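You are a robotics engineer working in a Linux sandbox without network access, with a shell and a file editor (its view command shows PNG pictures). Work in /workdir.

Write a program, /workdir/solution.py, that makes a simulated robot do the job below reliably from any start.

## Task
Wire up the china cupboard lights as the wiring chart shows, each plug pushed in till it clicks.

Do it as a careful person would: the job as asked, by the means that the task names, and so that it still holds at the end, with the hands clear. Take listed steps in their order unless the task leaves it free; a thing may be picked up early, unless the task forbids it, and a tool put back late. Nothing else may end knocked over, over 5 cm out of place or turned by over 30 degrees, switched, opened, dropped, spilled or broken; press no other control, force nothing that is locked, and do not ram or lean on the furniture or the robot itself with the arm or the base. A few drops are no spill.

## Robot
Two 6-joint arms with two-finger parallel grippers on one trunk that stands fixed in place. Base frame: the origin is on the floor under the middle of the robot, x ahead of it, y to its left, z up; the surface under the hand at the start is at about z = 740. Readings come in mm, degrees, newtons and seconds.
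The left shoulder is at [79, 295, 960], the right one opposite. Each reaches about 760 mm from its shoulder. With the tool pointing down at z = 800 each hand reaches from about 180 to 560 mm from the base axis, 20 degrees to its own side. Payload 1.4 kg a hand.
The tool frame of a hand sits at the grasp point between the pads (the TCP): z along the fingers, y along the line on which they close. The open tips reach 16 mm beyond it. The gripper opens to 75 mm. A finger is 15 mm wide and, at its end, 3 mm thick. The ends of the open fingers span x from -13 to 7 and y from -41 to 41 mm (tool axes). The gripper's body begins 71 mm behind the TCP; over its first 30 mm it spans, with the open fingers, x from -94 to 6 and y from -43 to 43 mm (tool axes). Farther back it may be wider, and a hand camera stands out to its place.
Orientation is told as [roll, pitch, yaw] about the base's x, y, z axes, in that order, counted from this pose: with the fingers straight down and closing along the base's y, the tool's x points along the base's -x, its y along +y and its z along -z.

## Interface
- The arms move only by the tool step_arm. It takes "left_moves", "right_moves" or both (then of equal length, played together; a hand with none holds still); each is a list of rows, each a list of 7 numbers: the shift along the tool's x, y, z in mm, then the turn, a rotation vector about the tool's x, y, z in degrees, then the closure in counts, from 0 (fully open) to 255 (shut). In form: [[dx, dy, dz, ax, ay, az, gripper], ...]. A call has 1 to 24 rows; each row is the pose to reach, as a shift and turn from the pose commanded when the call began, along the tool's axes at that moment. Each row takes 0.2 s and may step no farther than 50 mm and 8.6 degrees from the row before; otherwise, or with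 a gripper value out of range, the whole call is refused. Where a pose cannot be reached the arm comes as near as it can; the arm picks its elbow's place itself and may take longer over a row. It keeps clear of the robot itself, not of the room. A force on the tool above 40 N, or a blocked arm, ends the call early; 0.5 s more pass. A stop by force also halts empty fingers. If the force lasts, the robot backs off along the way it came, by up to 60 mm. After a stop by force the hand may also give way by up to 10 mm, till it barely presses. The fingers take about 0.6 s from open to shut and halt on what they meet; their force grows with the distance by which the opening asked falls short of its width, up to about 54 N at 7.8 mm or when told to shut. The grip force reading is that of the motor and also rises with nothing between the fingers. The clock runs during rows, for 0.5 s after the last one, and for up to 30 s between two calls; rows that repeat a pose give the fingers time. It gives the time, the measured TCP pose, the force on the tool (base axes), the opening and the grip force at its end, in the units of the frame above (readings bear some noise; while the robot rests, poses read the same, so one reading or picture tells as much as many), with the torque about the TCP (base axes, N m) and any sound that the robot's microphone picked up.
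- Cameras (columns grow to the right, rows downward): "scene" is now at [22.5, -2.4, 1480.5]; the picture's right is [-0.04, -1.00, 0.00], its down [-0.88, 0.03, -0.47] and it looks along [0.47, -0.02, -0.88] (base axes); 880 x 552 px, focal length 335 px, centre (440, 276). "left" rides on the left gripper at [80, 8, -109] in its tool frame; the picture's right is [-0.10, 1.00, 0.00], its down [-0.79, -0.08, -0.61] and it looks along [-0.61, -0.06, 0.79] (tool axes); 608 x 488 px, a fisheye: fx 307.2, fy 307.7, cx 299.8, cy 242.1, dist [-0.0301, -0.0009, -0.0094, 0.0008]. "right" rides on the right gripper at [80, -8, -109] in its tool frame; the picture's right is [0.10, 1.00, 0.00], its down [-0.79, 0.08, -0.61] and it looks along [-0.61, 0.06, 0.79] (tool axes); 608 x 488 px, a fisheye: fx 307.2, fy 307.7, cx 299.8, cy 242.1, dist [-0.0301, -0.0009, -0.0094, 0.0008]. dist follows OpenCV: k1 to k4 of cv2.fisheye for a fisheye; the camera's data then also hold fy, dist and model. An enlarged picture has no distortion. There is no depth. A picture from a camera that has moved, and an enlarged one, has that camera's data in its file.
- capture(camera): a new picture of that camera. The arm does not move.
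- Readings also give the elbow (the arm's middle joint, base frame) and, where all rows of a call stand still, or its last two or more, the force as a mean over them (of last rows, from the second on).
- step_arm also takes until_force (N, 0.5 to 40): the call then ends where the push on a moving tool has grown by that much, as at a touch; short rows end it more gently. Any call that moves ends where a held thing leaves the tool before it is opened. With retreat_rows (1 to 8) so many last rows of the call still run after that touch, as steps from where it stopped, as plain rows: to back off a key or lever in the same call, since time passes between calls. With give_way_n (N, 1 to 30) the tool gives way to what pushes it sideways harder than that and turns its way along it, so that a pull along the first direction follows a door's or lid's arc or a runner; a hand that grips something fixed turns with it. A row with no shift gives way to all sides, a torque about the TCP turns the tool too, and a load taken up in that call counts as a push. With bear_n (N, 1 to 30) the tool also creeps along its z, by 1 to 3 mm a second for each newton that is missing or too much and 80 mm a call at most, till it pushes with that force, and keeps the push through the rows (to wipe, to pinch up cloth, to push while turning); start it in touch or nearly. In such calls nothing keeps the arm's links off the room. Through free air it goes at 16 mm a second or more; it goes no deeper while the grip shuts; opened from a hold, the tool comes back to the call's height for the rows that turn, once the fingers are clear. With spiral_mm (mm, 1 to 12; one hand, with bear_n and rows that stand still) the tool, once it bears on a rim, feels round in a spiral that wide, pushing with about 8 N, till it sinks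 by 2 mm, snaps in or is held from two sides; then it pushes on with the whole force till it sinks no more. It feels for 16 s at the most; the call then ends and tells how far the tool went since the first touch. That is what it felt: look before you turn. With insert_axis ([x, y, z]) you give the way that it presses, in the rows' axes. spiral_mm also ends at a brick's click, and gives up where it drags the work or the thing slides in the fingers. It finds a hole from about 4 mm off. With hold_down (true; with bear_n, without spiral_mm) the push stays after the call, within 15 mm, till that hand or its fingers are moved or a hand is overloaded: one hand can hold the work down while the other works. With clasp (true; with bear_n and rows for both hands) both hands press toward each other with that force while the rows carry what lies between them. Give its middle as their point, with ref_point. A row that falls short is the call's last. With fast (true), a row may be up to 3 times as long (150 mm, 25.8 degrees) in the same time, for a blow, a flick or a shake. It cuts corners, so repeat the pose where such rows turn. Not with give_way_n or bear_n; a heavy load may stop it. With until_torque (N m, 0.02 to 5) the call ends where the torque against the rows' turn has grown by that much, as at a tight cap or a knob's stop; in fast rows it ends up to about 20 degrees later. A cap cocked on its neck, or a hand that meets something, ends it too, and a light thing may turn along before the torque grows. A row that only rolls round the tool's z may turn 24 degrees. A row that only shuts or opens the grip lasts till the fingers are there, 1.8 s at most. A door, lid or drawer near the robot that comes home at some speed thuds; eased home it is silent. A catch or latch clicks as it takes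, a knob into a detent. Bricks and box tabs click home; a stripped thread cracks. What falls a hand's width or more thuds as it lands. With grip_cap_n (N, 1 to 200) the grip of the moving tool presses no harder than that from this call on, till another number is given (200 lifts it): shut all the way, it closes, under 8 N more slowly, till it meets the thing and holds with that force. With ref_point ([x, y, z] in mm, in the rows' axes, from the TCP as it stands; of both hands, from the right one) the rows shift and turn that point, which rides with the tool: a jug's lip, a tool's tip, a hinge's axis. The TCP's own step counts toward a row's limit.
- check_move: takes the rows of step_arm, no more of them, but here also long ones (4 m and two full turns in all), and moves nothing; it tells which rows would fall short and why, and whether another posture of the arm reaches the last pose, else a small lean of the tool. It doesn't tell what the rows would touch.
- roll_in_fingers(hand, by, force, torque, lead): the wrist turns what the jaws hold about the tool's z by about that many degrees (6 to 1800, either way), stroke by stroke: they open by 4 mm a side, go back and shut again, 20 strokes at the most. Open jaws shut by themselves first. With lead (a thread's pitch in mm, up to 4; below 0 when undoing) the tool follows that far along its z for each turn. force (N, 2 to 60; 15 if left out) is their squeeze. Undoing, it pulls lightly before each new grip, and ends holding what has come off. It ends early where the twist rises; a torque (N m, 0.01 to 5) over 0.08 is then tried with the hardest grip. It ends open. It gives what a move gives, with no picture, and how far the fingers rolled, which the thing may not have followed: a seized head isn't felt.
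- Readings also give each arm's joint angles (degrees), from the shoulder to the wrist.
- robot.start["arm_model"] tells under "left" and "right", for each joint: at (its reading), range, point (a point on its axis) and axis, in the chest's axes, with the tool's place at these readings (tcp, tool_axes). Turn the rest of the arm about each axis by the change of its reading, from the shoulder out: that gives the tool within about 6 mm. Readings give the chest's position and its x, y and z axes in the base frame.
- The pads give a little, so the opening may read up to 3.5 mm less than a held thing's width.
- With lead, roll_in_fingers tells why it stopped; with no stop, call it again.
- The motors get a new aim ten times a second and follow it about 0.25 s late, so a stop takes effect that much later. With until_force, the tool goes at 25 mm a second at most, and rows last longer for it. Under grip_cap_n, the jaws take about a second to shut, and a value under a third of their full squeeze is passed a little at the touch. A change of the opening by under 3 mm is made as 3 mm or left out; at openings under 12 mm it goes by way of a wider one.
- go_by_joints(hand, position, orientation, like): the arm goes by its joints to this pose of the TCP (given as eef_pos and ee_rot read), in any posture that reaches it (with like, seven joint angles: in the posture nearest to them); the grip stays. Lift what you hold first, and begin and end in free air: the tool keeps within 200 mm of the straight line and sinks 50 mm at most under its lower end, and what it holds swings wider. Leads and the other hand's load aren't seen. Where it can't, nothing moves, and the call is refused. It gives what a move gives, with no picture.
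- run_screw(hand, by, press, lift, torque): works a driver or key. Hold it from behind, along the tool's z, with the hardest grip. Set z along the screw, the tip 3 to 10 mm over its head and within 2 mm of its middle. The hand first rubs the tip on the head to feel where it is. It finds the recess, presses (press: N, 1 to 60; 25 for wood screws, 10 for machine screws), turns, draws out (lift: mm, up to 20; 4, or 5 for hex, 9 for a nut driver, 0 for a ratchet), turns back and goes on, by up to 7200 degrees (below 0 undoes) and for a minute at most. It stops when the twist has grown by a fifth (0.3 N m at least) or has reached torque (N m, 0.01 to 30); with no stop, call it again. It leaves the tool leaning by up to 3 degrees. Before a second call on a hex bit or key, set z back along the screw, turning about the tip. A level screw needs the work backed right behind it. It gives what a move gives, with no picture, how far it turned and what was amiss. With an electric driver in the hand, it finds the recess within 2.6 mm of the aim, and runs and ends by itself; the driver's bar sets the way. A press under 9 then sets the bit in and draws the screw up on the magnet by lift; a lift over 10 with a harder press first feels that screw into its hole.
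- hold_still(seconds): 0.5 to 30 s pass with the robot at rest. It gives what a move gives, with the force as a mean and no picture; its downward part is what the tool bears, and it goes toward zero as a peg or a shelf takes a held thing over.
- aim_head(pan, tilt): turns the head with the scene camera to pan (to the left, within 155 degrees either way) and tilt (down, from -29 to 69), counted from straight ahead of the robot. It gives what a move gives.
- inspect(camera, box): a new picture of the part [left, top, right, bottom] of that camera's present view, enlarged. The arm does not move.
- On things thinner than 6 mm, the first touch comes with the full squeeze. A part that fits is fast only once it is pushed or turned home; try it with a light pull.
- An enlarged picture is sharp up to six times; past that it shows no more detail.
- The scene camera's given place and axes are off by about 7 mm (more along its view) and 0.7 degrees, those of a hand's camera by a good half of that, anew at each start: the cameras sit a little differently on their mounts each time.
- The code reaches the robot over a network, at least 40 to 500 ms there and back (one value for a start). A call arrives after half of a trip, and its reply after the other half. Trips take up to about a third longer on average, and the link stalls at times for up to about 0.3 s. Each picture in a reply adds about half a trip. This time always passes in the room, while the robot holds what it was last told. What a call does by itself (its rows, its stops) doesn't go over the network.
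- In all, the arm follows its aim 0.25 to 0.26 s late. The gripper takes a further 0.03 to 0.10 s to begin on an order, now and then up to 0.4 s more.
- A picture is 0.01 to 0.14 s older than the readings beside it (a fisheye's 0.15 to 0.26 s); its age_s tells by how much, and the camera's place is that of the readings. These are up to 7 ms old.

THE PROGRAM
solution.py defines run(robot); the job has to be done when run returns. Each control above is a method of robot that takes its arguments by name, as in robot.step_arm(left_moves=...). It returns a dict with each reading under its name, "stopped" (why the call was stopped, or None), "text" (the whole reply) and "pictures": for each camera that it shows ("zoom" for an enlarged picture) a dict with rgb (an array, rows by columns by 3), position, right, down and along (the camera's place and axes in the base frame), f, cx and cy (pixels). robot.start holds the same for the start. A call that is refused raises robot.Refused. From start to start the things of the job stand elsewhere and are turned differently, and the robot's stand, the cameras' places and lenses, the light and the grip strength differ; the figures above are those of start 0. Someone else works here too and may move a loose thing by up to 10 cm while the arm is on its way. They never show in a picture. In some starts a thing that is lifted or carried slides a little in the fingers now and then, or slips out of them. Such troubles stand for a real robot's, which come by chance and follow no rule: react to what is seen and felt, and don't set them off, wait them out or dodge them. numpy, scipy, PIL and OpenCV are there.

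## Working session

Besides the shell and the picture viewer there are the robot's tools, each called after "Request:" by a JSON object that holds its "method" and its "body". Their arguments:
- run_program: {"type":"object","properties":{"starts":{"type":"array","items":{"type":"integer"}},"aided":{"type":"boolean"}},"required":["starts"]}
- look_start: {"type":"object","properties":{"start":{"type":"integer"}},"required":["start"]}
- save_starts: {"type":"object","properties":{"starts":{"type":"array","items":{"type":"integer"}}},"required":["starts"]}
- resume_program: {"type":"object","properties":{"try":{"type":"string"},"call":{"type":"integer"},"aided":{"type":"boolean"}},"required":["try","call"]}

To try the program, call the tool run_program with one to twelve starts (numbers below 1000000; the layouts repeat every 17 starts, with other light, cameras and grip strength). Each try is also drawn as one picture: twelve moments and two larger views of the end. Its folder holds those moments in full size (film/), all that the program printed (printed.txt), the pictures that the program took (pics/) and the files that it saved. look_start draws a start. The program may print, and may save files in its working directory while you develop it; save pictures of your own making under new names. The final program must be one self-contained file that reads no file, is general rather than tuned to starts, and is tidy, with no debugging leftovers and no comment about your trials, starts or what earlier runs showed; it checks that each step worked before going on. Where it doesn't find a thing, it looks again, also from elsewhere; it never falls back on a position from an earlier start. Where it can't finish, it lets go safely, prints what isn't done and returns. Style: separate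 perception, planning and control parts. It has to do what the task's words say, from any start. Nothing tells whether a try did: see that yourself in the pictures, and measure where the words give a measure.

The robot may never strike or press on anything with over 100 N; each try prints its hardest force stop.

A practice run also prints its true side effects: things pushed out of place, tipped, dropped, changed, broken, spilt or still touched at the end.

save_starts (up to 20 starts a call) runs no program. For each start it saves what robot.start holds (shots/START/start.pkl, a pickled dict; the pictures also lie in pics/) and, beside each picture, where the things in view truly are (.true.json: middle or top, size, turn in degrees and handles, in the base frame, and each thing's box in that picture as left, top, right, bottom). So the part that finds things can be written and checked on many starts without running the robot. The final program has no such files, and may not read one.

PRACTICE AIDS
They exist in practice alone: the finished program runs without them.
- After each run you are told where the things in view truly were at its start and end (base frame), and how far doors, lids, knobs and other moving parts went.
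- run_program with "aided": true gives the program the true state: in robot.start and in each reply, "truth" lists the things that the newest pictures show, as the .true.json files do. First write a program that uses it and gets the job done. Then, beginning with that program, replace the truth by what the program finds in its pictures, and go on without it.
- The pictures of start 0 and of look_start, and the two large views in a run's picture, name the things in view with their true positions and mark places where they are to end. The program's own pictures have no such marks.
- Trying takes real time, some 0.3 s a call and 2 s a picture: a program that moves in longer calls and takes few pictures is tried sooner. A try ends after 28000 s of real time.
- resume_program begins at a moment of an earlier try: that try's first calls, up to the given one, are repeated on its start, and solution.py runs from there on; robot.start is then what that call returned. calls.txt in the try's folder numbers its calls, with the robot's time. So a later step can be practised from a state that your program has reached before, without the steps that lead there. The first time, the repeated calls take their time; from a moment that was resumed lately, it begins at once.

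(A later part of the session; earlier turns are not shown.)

View /workdir/shots/1/pics/000_scene.png

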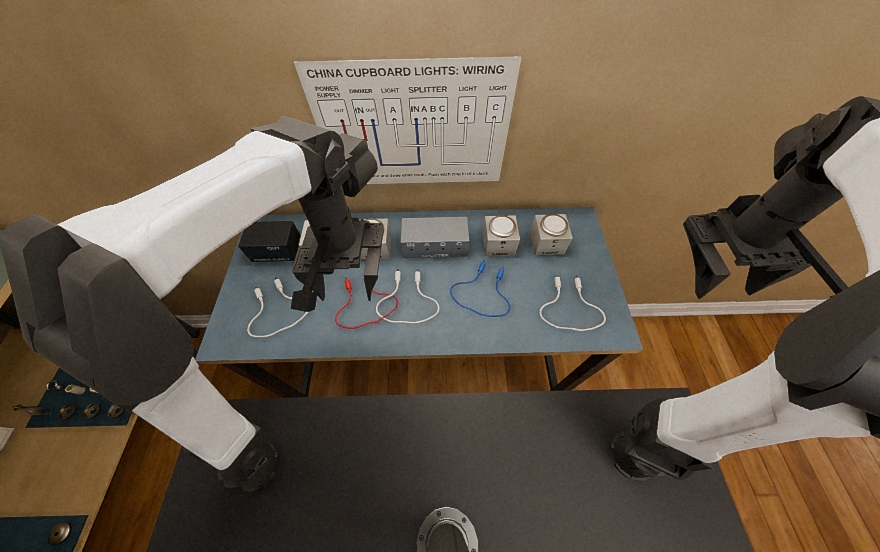

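View /workdir/tmp/m0.png

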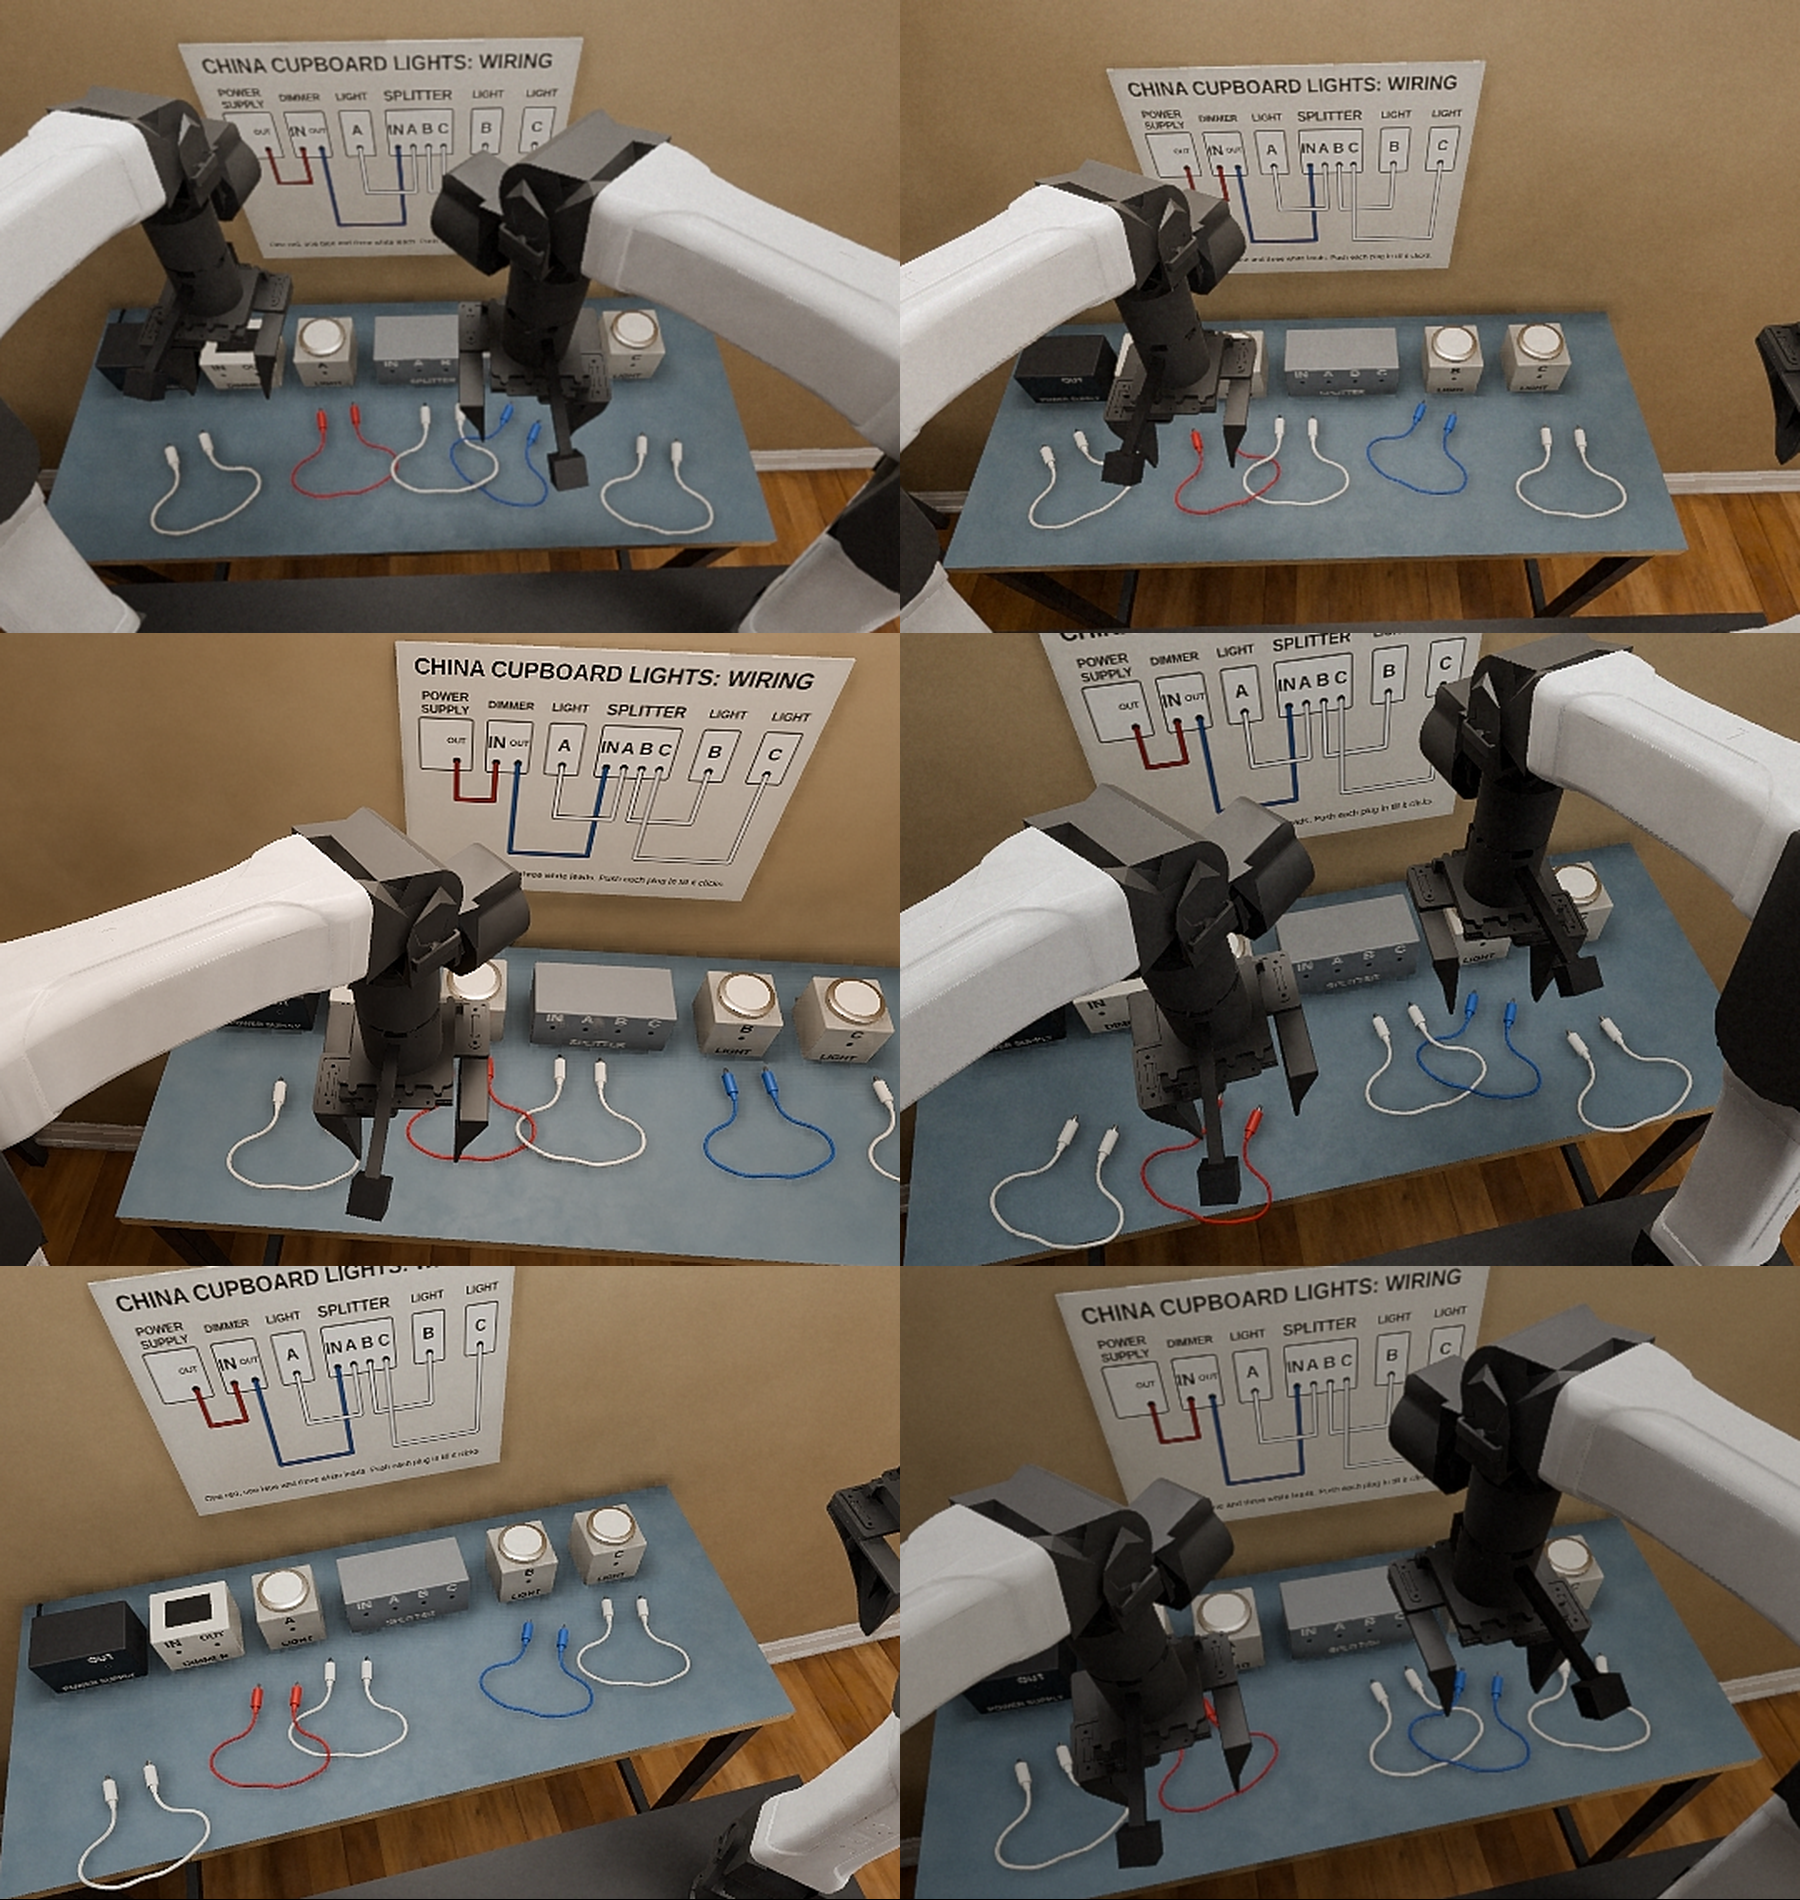

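View /workdir/tmp/m1.png

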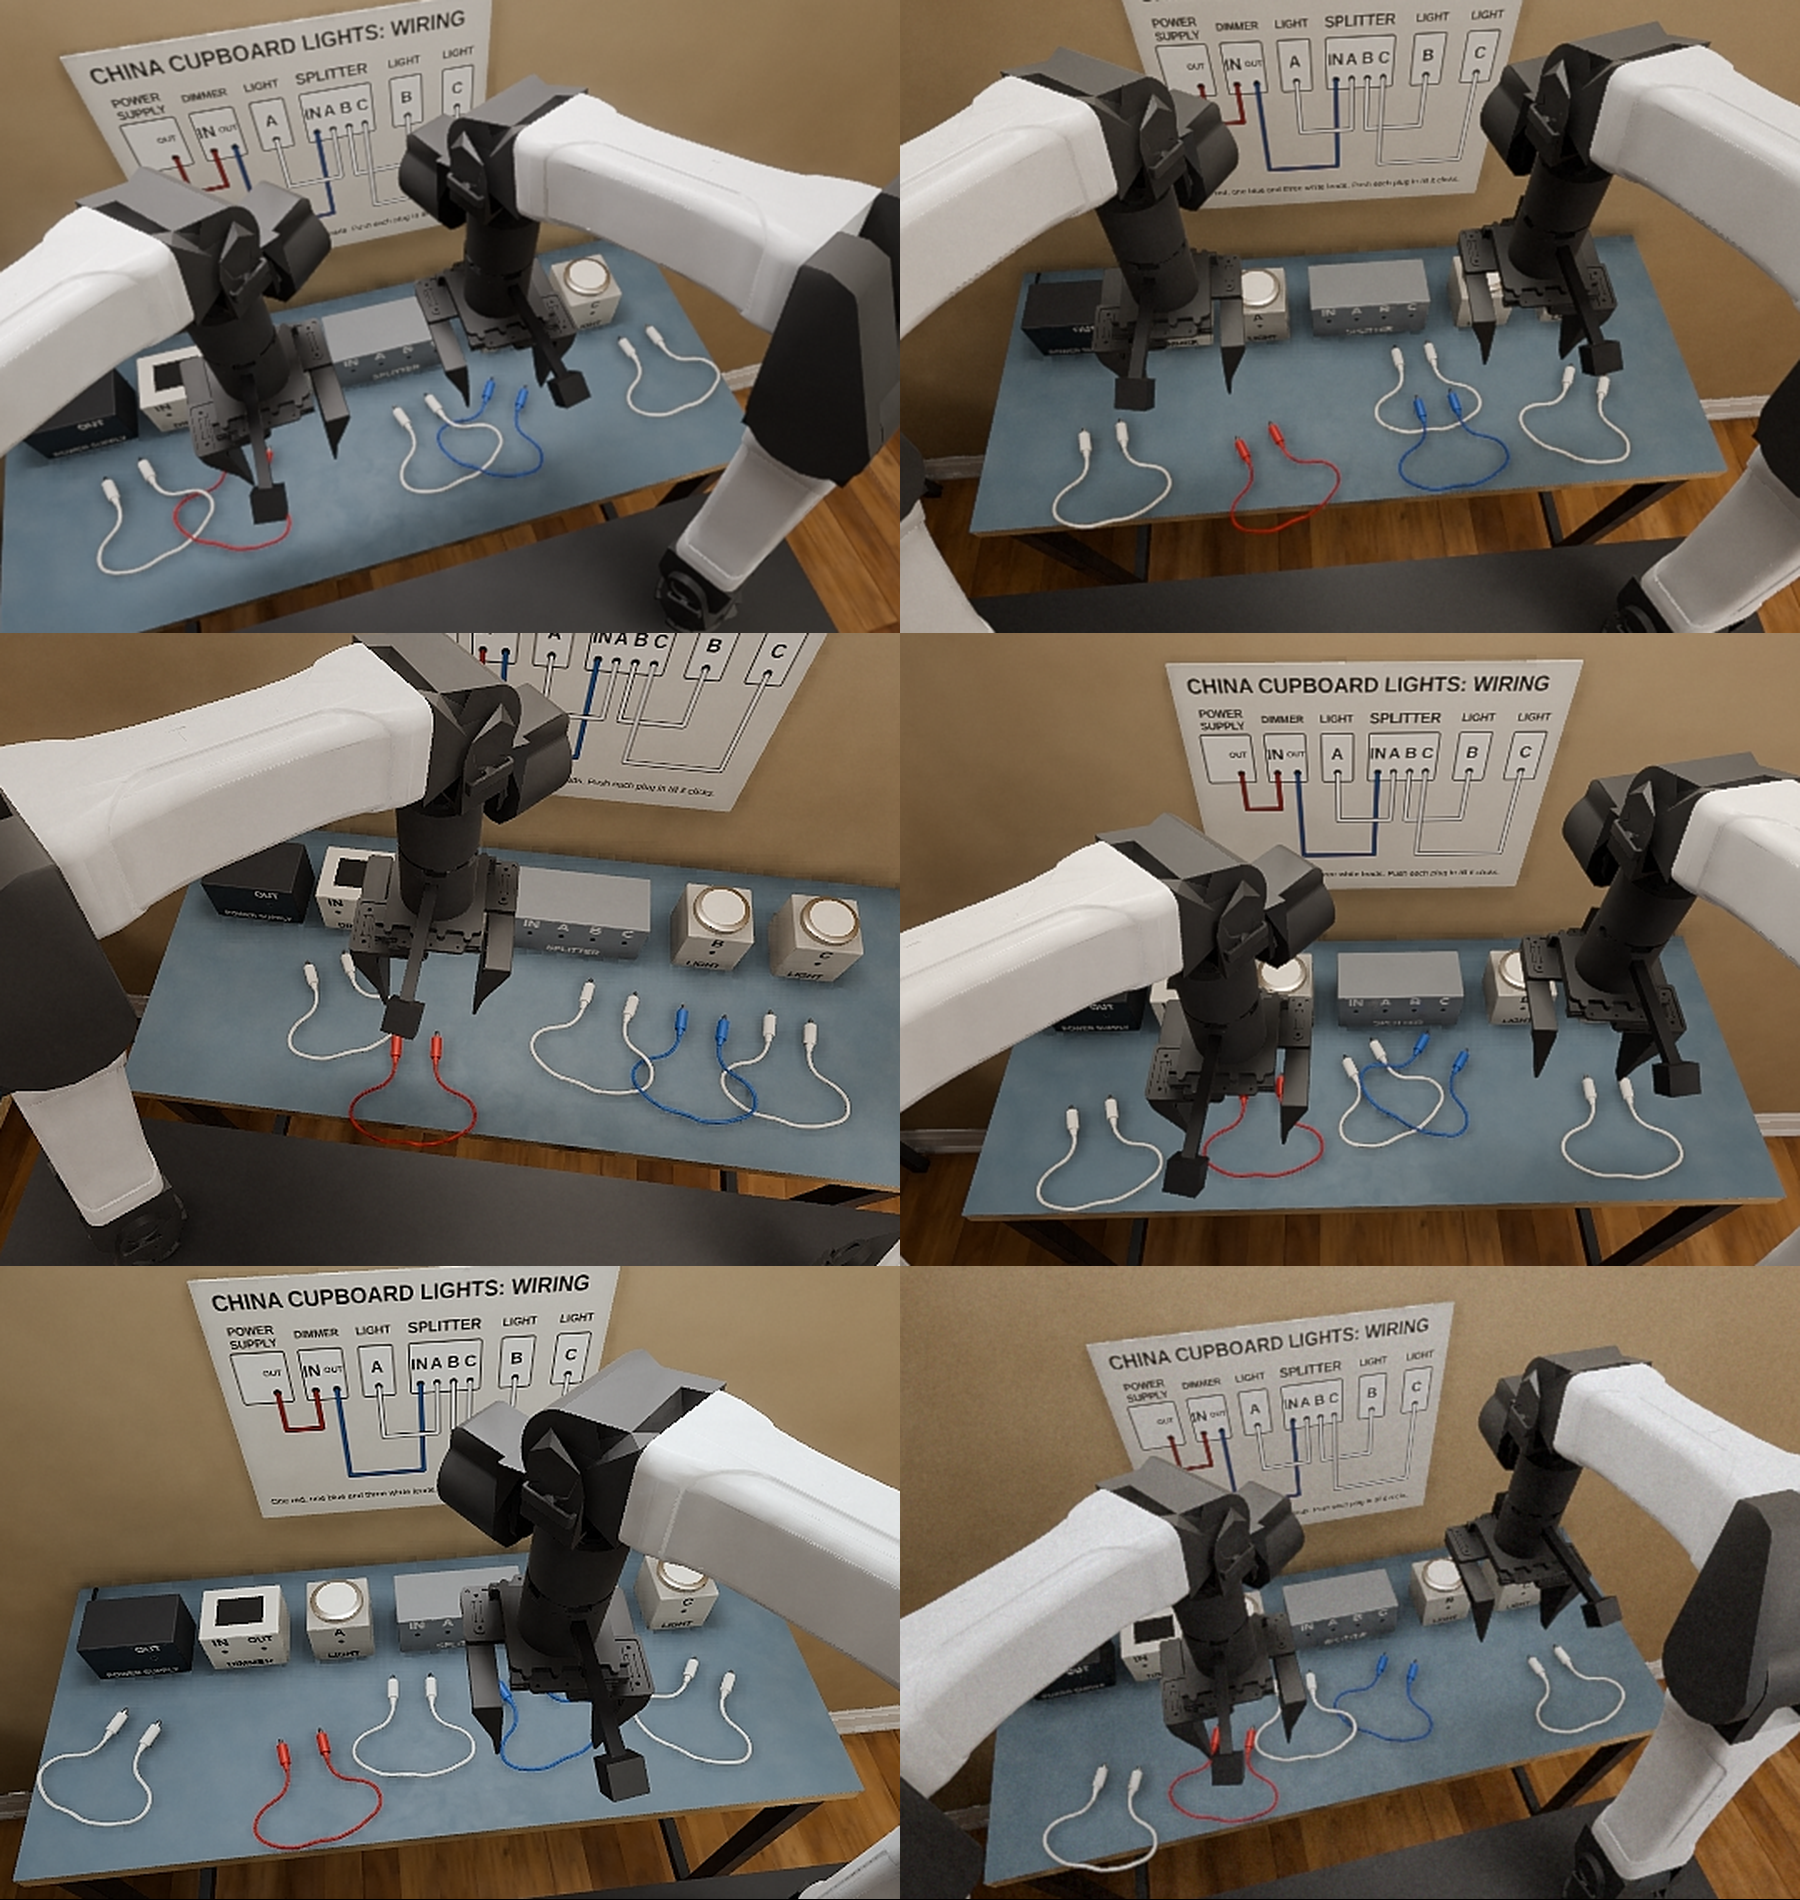

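View /workdir/tmp/m2.png

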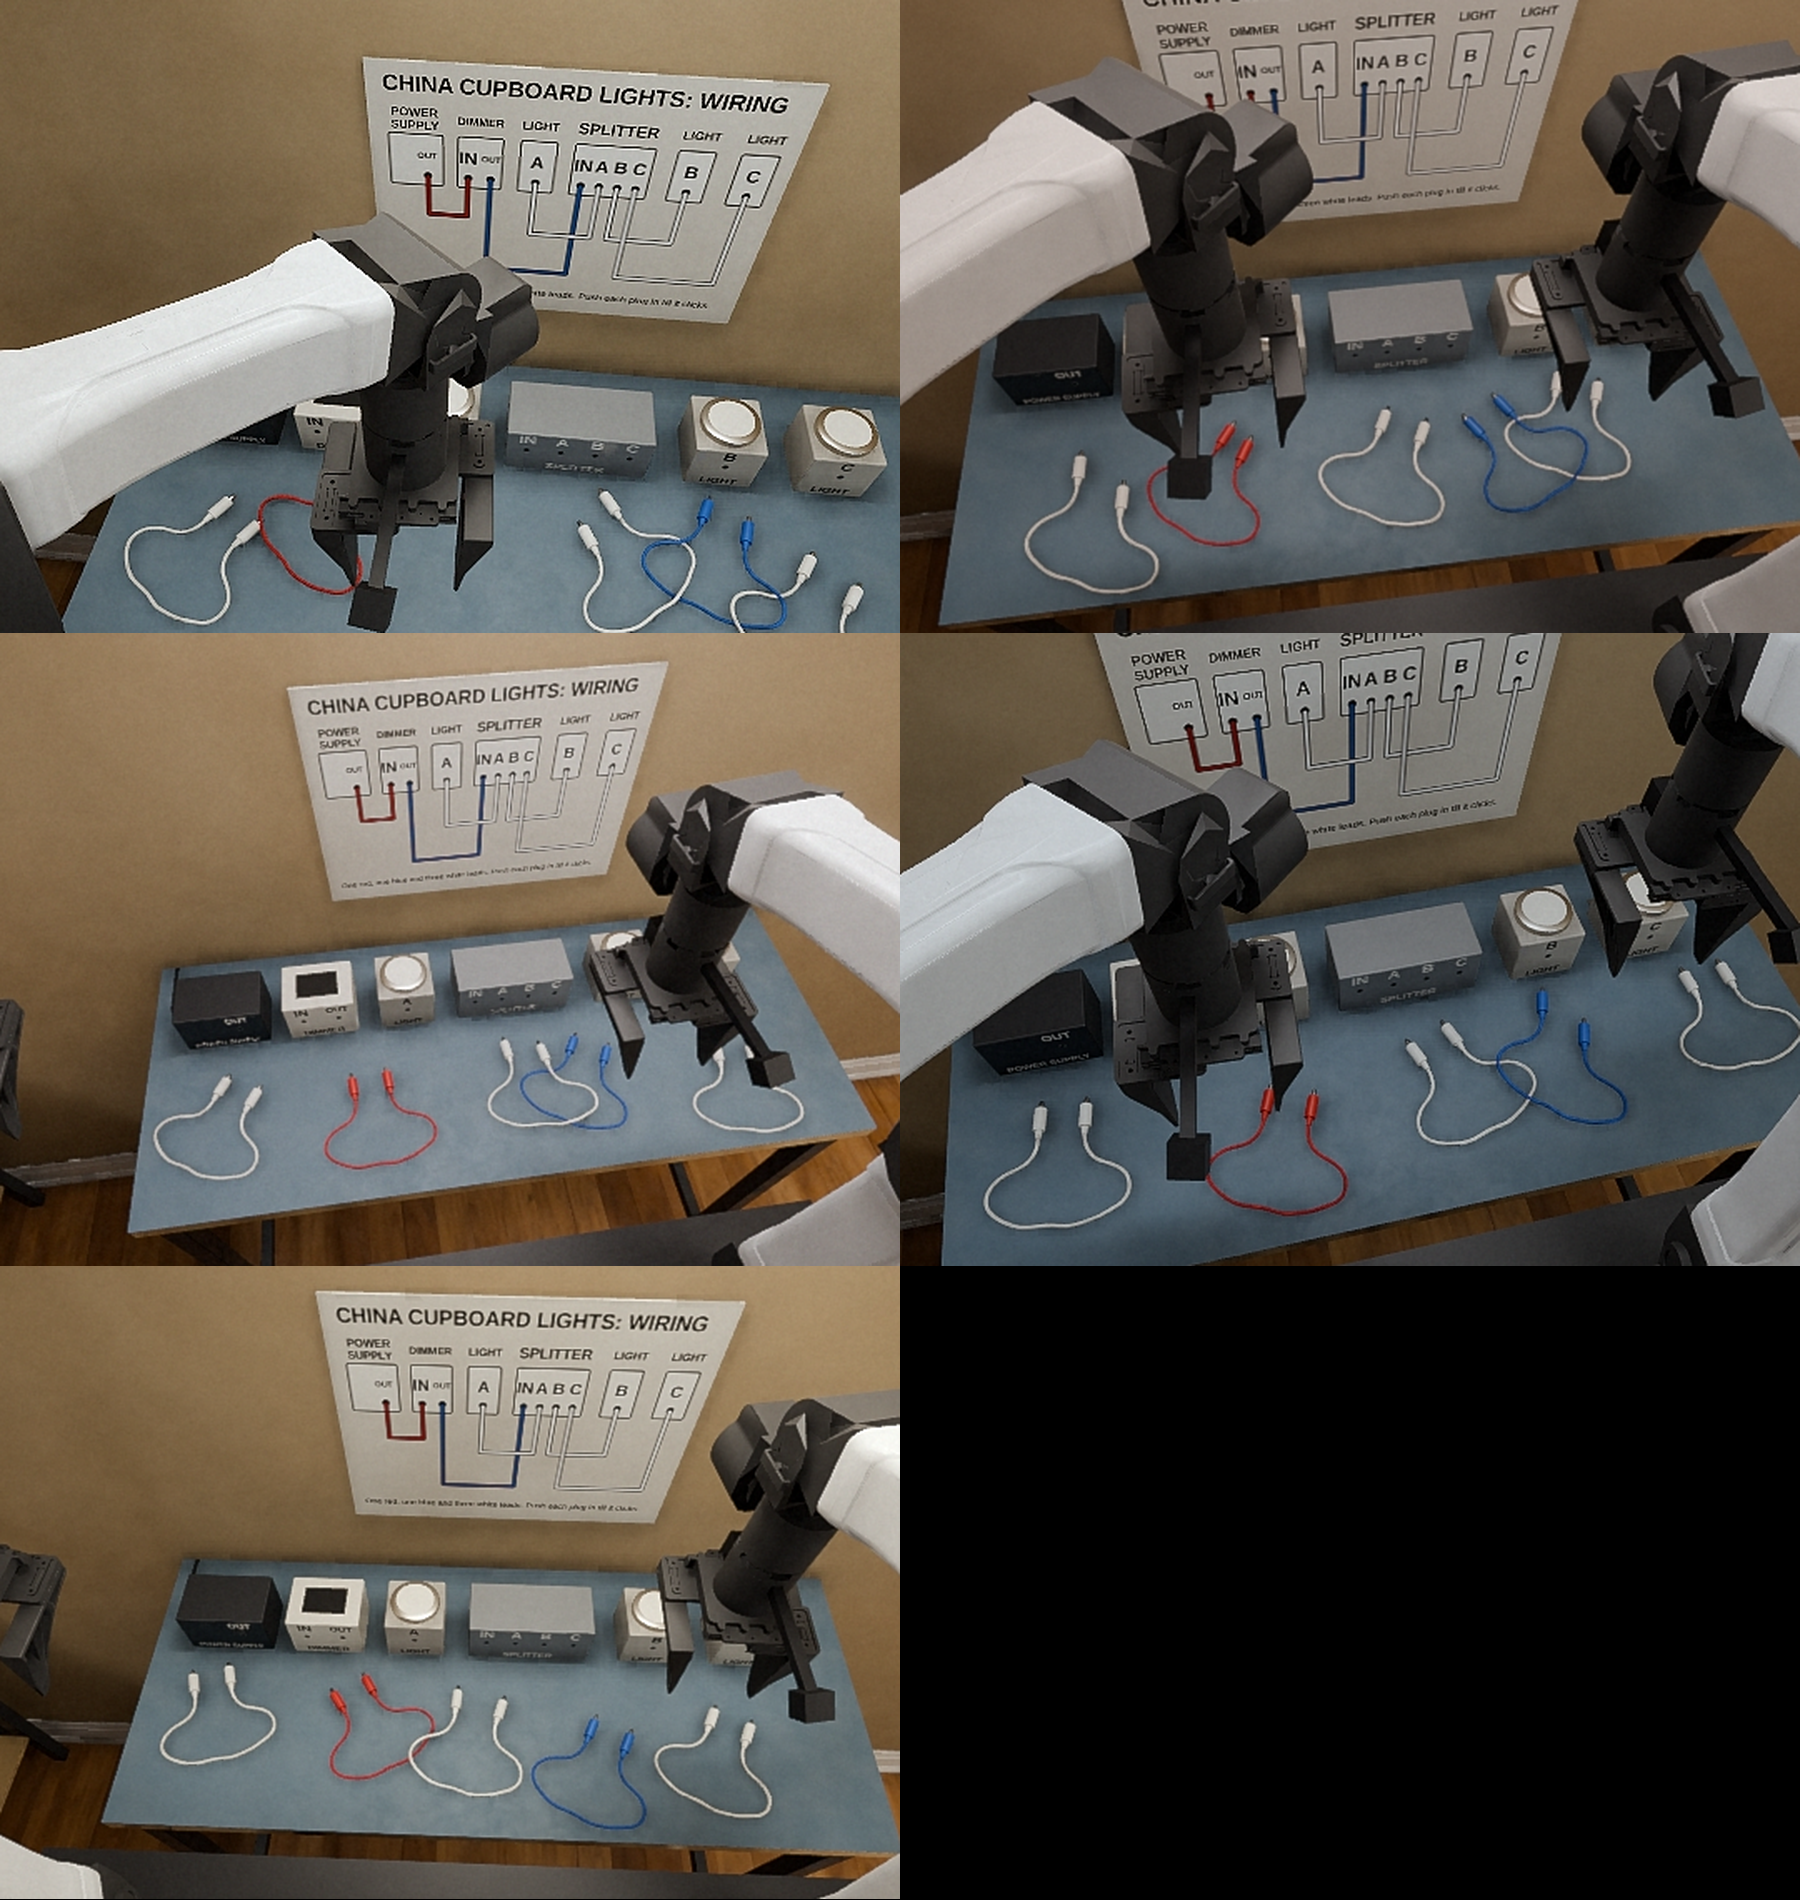

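```bash
cd /workdir && cat > solution.py <<'EOF'
import numpy as np, pickle, time
from scipy.spatial.transform import Rotation as Rot
from PIL import Image
R0=np.diag([-1.,1,-1])
def rot(rpy): return Rot.from_euler('xyz',rpy,degrees=True).as_matrix()@R0
def show(r,tag):
    print(tag, r['text'], list(r['pictures'].keys()), list(r.keys()))
def run(robot):
    s=robot.start
    print(s.keys())
    print(s.get('truth'))
    t=time.time()
    r=robot.inspect(camera='scene',box=[230,180,450,318]); show(r,'insp'); print(time.time()-t)
    print({k:v for k,v in r['pictures']['zoom'].items() if k!='rgb'}, r['pictures']['zoom']['rgb'].shape)
    r=robot.inspect(camera='scene',box=[400,180,620,318])
    r=robot.inspect(camera='scene',box=[260,30,560,200])
    r=robot.inspect(camera='scene',box=[230,230,340,300])
    r=robot.inspect(camera='scene',box=[380,200,490,270])
    t=time.time()
    r=robot.step_arm(left_moves=[[0,0,10,0,0,0,0]]); show(r,'step'); print(time.time()-t)
    t=time.time()
    r=robot.hold_still(seconds=0.5); show(r,'hold'); print(time.time()-t)
    t=time.time()
    r=robot.check_move(left_moves=[[0,0,100,0,0,0,0],[-400,0,100,0,0,0,0]]); print(r); print(time.time()-t)
    r=robot.go_by_joints(hand='left',position=[400,200,850],orientation=[0,0,0]); show(r,'gbj')
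    r=robot.capture(camera='left'); show(r,'cap')
    r=robot.inspect(camera='left',box=[200,140,400,300])
    print({k:v for k,v in r['pictures']['zoom'].items() if k!='rgb'}, r['pictures']['zoom']['rgb'].shape)
    r=robot.go_by_joints(hand='right',position=[400,-50,850],orientation=[0,0,90]); show(r,'gbj')
    r=robot.capture(camera='left'); r=robot.capture(camera='right'); r=robot.capture(camera='scene')
EOF
```

```text
(no output)
```

Request:
{"method": "run_program", "body": {"starts": [4], "aided": true}}

```text
start 4: the program ran to its end; ended at 12 s after 15 calls; force stops 0; side effects: none; picture: runs/003_start4/film.png
truly, at the start (base frame, mm): red lead middle [374.0, 127.0, 744.0]; red plug middle [460.0, 134.0, 746.0], turned -102.0 degrees; red plug middle [450.0, 84.0, 747.0], turned -104.0 degrees; blue lead middle [388.0, -229.0, 742.0]; blue plug middle [473.0, -243.0, 746.0], turned -116.0 degrees; blue plug middle [452.0, -288.0, 746.0], turned -116.0 degrees; white lead middle [296.0, 284.0, 742.0]; white plug middle [373.0, 322.0, 746.0], turned -81.0 degrees; white plug middle [381.0, 273.0, 746.0], turned -81.0 degrees; white lead middle [390.0, 25.0, 742.0]; white plug middle [475.0, 34.0, 746.0], turned -100.0 degrees; white plug middle [466.0, -14.0, 746.0], turned -101.0 degrees; white lead middle [397.0, -371.0, 742.0]; white plug middle [484.0, -366.0, 746.0], turned -104.0 degrees; white plug middle [472.0, -414.0, 746.0], turned -103.0 degrees
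truly, at the end (base frame, mm): red lead middle [374.0, 127.0, 744.0]; red plug middle [460.0, 134.0, 746.0], turned -102.0 degrees; red plug middle [450.0, 84.0, 747.0], turned -104.0 degrees; blue lead middle [388.0, -229.0, 742.0]; blue plug middle [473.0, -243.0, 746.0], turned -116.0 degrees; blue plug middle [452.0, -288.0, 746.0], turned -116.0 degrees; white lead middle [296.0, 284.0, 742.0]; white plug middle [373.0, 322.0, 746.0], turned -81.0 degrees; white plug middle [381.0, 273.0, 746.0], turned -81.0 degrees; white lead middle [390.0, 25.0, 742.0]; white plug middle [475.0, 34.0, 746.0], turned -100.0 degrees; white plug middle [466.0, -14.0, 746.0], turned -101.0 degrees; white lead middle [397.0, -371.0, 742.0]; white plug middle [484.0, -366.0, 746.0], turned -104.0 degrees; white plug middle [472.0, -414.0, 746.0], turned -103.0 degrees
ce: [-2.9, 0.3, 0.3]
left_ft_torque: [0.01, -0.01, -0.05]
left_gripper_width: 75.0
left_finger_force: 0.0
left_joint angles: [14.6, 31.9, 0.0, 93.3, 54.3, 90.0, 14.3]
left_elbow: [213.9, 260.0, 1184.0]
right_eef_pos: [237.1, -484.5, 1031.4]
right_ee_rot: [-0.7, 0.0, -0.3]
right_contact_force: [-0.3, 0.9, 0.3]
right_ft_torque: [0.0, 0.02, 0.02]
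right_gripper_width: 75.0
right_finger_force: 0.0
right_joint angles: [-39.5, 4.0, 0.0, 88.7, 86.8, 90.6, -39.2]
right_elbow: [90.1, -323.9, 1223.2]
chest position: [-0.1, -0.1, 960.0]
chest axes: [[1.0, -0.0001, 0.0], [0.0001, 1.0, 0.0], [0.0, 0.0, 1.0]]
head pan, tilt: [-14.0, 62.4] [] ['stopped', 'text', 'clock', 'left_eef_pos', 'left_ee_rot', 'left_contact_force', 'left_ft_torque', 'left_gripper_width', 'left_finger_force', 'left_joint angles', 'left_elbow', 'right_eef_pos', 'right_ee_rot', 'right_contact_force', 'right_ft_torque', 'right_gripper_width', 'right_finger_force', 'right_joint angles', 'right_elbow', 'chest position', 'chest axes', 'head pan, tilt', 'truth', 'pictures']
cap taken ['left'] ['stopped', 'text', 'taken', 'truth', 'pictures']
{'position': array([318.4, 208.6, 959.6]), 'right': array([ 0.1038,  0.9946, -0.0016]), 'down': array([ 0.7815, -0.0806,  0.6186]), 'along': array([ 0.6151, -0.0655, -0.7858]), 'f': 859.1, 'cx': 303.1, 'cy': 373.7, 'age_s': 0.213} (608, 608, 3)
gbj clock: 10.4
left_eef_pos: [399.6, 199.7, 851.6]
left_ee_rot: [-0.2, -0.5, -0.3]
left_contact_force: [-1.3, -0.4, -0.1]
left_ft_torque: [0.01, -0.01, 0.03]
left_gripper_width: 75.0
left_finger_force: 0.0
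left_joint angles: [14.7, 31.9, 0.0, 93.3, 54.3, 90.0, 14.3]
left_elbow: [213.9, 260.0, 1184.0]
right_eef_pos: [399.2, -48.4, 851.8]
right_ee_rot: [-0.1, -0.2, 90.0]
right_contact_force: [-2.3, -1.9, 0.1]
right_ft_torque: [0.04, -0.02, 0.03]
right_gripper_width: 75.0
right_finger_force: 0.0
right_joint angles: [41.0, 44.0, 0.0, 73.0, 62.8, 89.9, -48.9]
right_elbow: [213.0, -166.0, 1150.0]
chest position: [-0.1, -0.1, 960.0]
chest axes: [[1.0, 0.0001, 0.0], [-0.0001, 1.0, 0.0], [0.0, 0.0, 1.0]]
head pan, tilt: [-14.0, 62.4] [] ['stopped', 'text', 'clock', 'left_eef_pos', 'left_ee_rot', 'left_contact_force', 'left_ft_torque', 'left_gripper_width', 'left_finger_force', 'left_joint angles', 'left_elbow', 'right_eef_pos', 'right_ee_rot', 'right_contact_force', 'right_ft_torque', 'right_gripper_width', 'right_finger_force', 'right_joint angles', 'right_elbow', 'chest position', 'chest axes', 'head pan, tilt', 'truth', 'pictures']
```

```bash
cd /workdir/runs/003_start4 && ls . pics film && cat calls.txt && cut -c1-400 printed.txt | grep -v -E "^(right_|chest|head|left_ft|left_elb)" | head -70
```

```text
.:
calls.txt
film
film.png
pics
printed.txt
solution.py

film:
00_0s.png
01_0s.png
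02_5s.png
03_5s.png
04_5s.png
05_10s.png
06_10s.png
07_12s.png
08_12s.png
09_12s.png
10_12s.png
11_12s.png

pics:
000_left.json
000_left.png
000_right.json
000_right.png
000_scene.json
000_scene.png
001_zoom.json
001_zoom.png
002_zoom.json
002_zoom.png
003_zoom.json
003_zoom.png
004_zoom.json
004_zoom.png
005_zoom.json
005_zoom.png
011_left.json
011_left.png
012_zoom.json
012_zoom.png
015_left.json
015_left.png
016_right.json
016_right.png
017_scene.json
017_scene.png
1 0.2 s inspect
2 0.8 s inspect
3 1.4 s inspect
4 2.0 s inspect
5 2.6 s inspect
6 3.9 s step_arm
7 5.3 s hold_still
8 5.7 s check_move
9 7.2 s go_by_joints
10 7.6 s capture
11 8.2 s inspect
12 10.4 s go_by_joints
13 10.8 s capture
14 11.3 s capture
15 11.9 s capture
dict_keys(['stopped', 'text', 'clock', 'left_eef_pos', 'left_ee_rot', 'left_contact_force', 'left_ft_torque', 'left_gripper_width', 'left_finger_force', 'left_joint angles', 'left_elbow', 'right_eef_pos', 'right_ee_rot', 'right_contact_force', 'right_ft_torque', 'right_gripper_width', 'right_finger_force', 'right_joint angles', 'right_elbow', 'chest position', 'chest axes', 'head pan, tilt', 'trut
[{'name': 'red lead', 'centre': [374.0, 127.0, 744.0], 'corners': [[332.0, 124.0, 742.0], [351.0, 56.0, 746.0], [430.0, 89.0, 748.0], [387.0, 200.0, 742.0]], 'top_z': 748.0}, {'name': 'red plug', 'centre': [460.0, 134.0, 746.0], 'size': [13.0, 13.0, 46.0], 'yaw': -102.0, 'tilt': 90, 'foot_top_z': [740.0, 753.0]}, {'name': 'red plug', 'centre': [450.0, 84.0, 747.0], 'size': [13.0, 13.0, 46.0], 'yaw
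insp 4.00 times; it has an f, cx and cy of its own ['zoom'] ['stopped', 'text', '4.00 times; it has an f, cx and cy of its own', 'truth', 'pictures']
1.0927252769470215
{'position': array([  19.6,  -16.3, 1479.6]), 'right': array([-0.2418, -0.9703,  0.    ]), 'down': array([-0.8598,  0.2143, -0.4635]), 'along': array([ 0.4498, -0.1121, -0.8861]), 'f': 1535.7, 'cx': 840.0, 'cy': 384.0, 'age_s': 0.101} (552, 880, 3)
step clock: 3.9
left_eef_pos: [281.5, 435.2, 974.8]
left_ee_rot: [0.8, -0.3, 0.2]
left_contact_force: [0.8, -0.8, 0.5]
left_gripper_width: 75.0
left_finger_force: 0.0
left_joint angles: [-26.7, 5.1, 0.0, 100.4, 73.9, 90.6, -26.5]
left joints allow a turn about the tool's z of: [90.0, -150.0]
0.7666728496551514
hold clock: 5.3
left_eef_pos: [281.4, 435.1, 974.7]
left_ee_rot: [0.8, -0.3, 0.2]
left_contact_force: [0.6, -0.1, 0.1]
left_mean force: [0.64, 0.05, 0.55]
left_gripper_width: 75.0
left_finger_force: 0.1
left_joint angles: [-26.7, 5.1, 0.0, 100.4, 73.9, 90.6, -26.5]
0.8233222961425781
{'stopped': None, 'text': 'left hand would fall short: row 2 (row 2: joint 4 at its end (1 is at the shoulder); short by 169.0 mm and 0.0 degrees; no clear posture reaches the last pose from here)', 'left hand would fall short': 'row 2 (row 2: joint 4 at its end (1 is at the shoulder); short by 169.0 mm and 0.0 degrees; no clear posture reaches the last pose from here)', 'truth': [{'name': 'red le
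0.5399074554443359
gbj clock: 7.2
left_eef_pos: [399.9, 200.2, 851.5]
left_ee_rot: [-0.1, -0.6, -0.2]
left_contact_force: [-2.9, 0.3, 0.3]
left_gripper_width: 75.0
left_finger_force: 0.0
left_joint angles: [14.6, 31.9, 0.0, 93.3, 54.3, 90.0, 14.3]
cap taken ['left'] ['stopped', 'text', 'taken', 'truth', 'pictures']
{'position': array([318.4, 208.6, 959.6]), 'right': array([ 0.1038,  0.9946, -0.0016]), 'down': array([ 0.7815, -0.0806,  0.6186]), 'along': array([ 0.6151, -0.0655, -0.7858]), 'f': 859.1, 'cx': 303.1, 'cy': 373.7, 'age_s': 0.213} (608, 608, 3)
gbj clock: 10.4
left_eef_pos: [399.6, 199.7, 851.6]
left_ee_rot: [-0.2, -0.5, -0.3]
left_contact_force: [-1.3, -0.4, -0.1]
left_gripper_width: 75.0
left_finger_force: 0.0
left_joint angles: [14.7, 31.9, 0.0, 93.3, 54.3, 90.0, 14.3]
```

```bash
cd /workdir/runs/003_start4/pics && python3 -c "
from PIL import Image
M=Image.new('RGB',(1760,1104+608))
for i,n in enumerate(['001_zoom','002_zoom','004_zoom','005_zoom']):
    M.paste(Image.open(n+'.png'),((i%2)*880,(i//2)*552))
M.paste(Image.open('011_left.png'),(0,1104))
M.paste(Image.open('012_zoom.png'),(608,1104))
M.paste(Image.open('016_right.png'),(1216,1104))
M.save('/workdir/tmp/a.png')
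"
```

```text
(no output)
```

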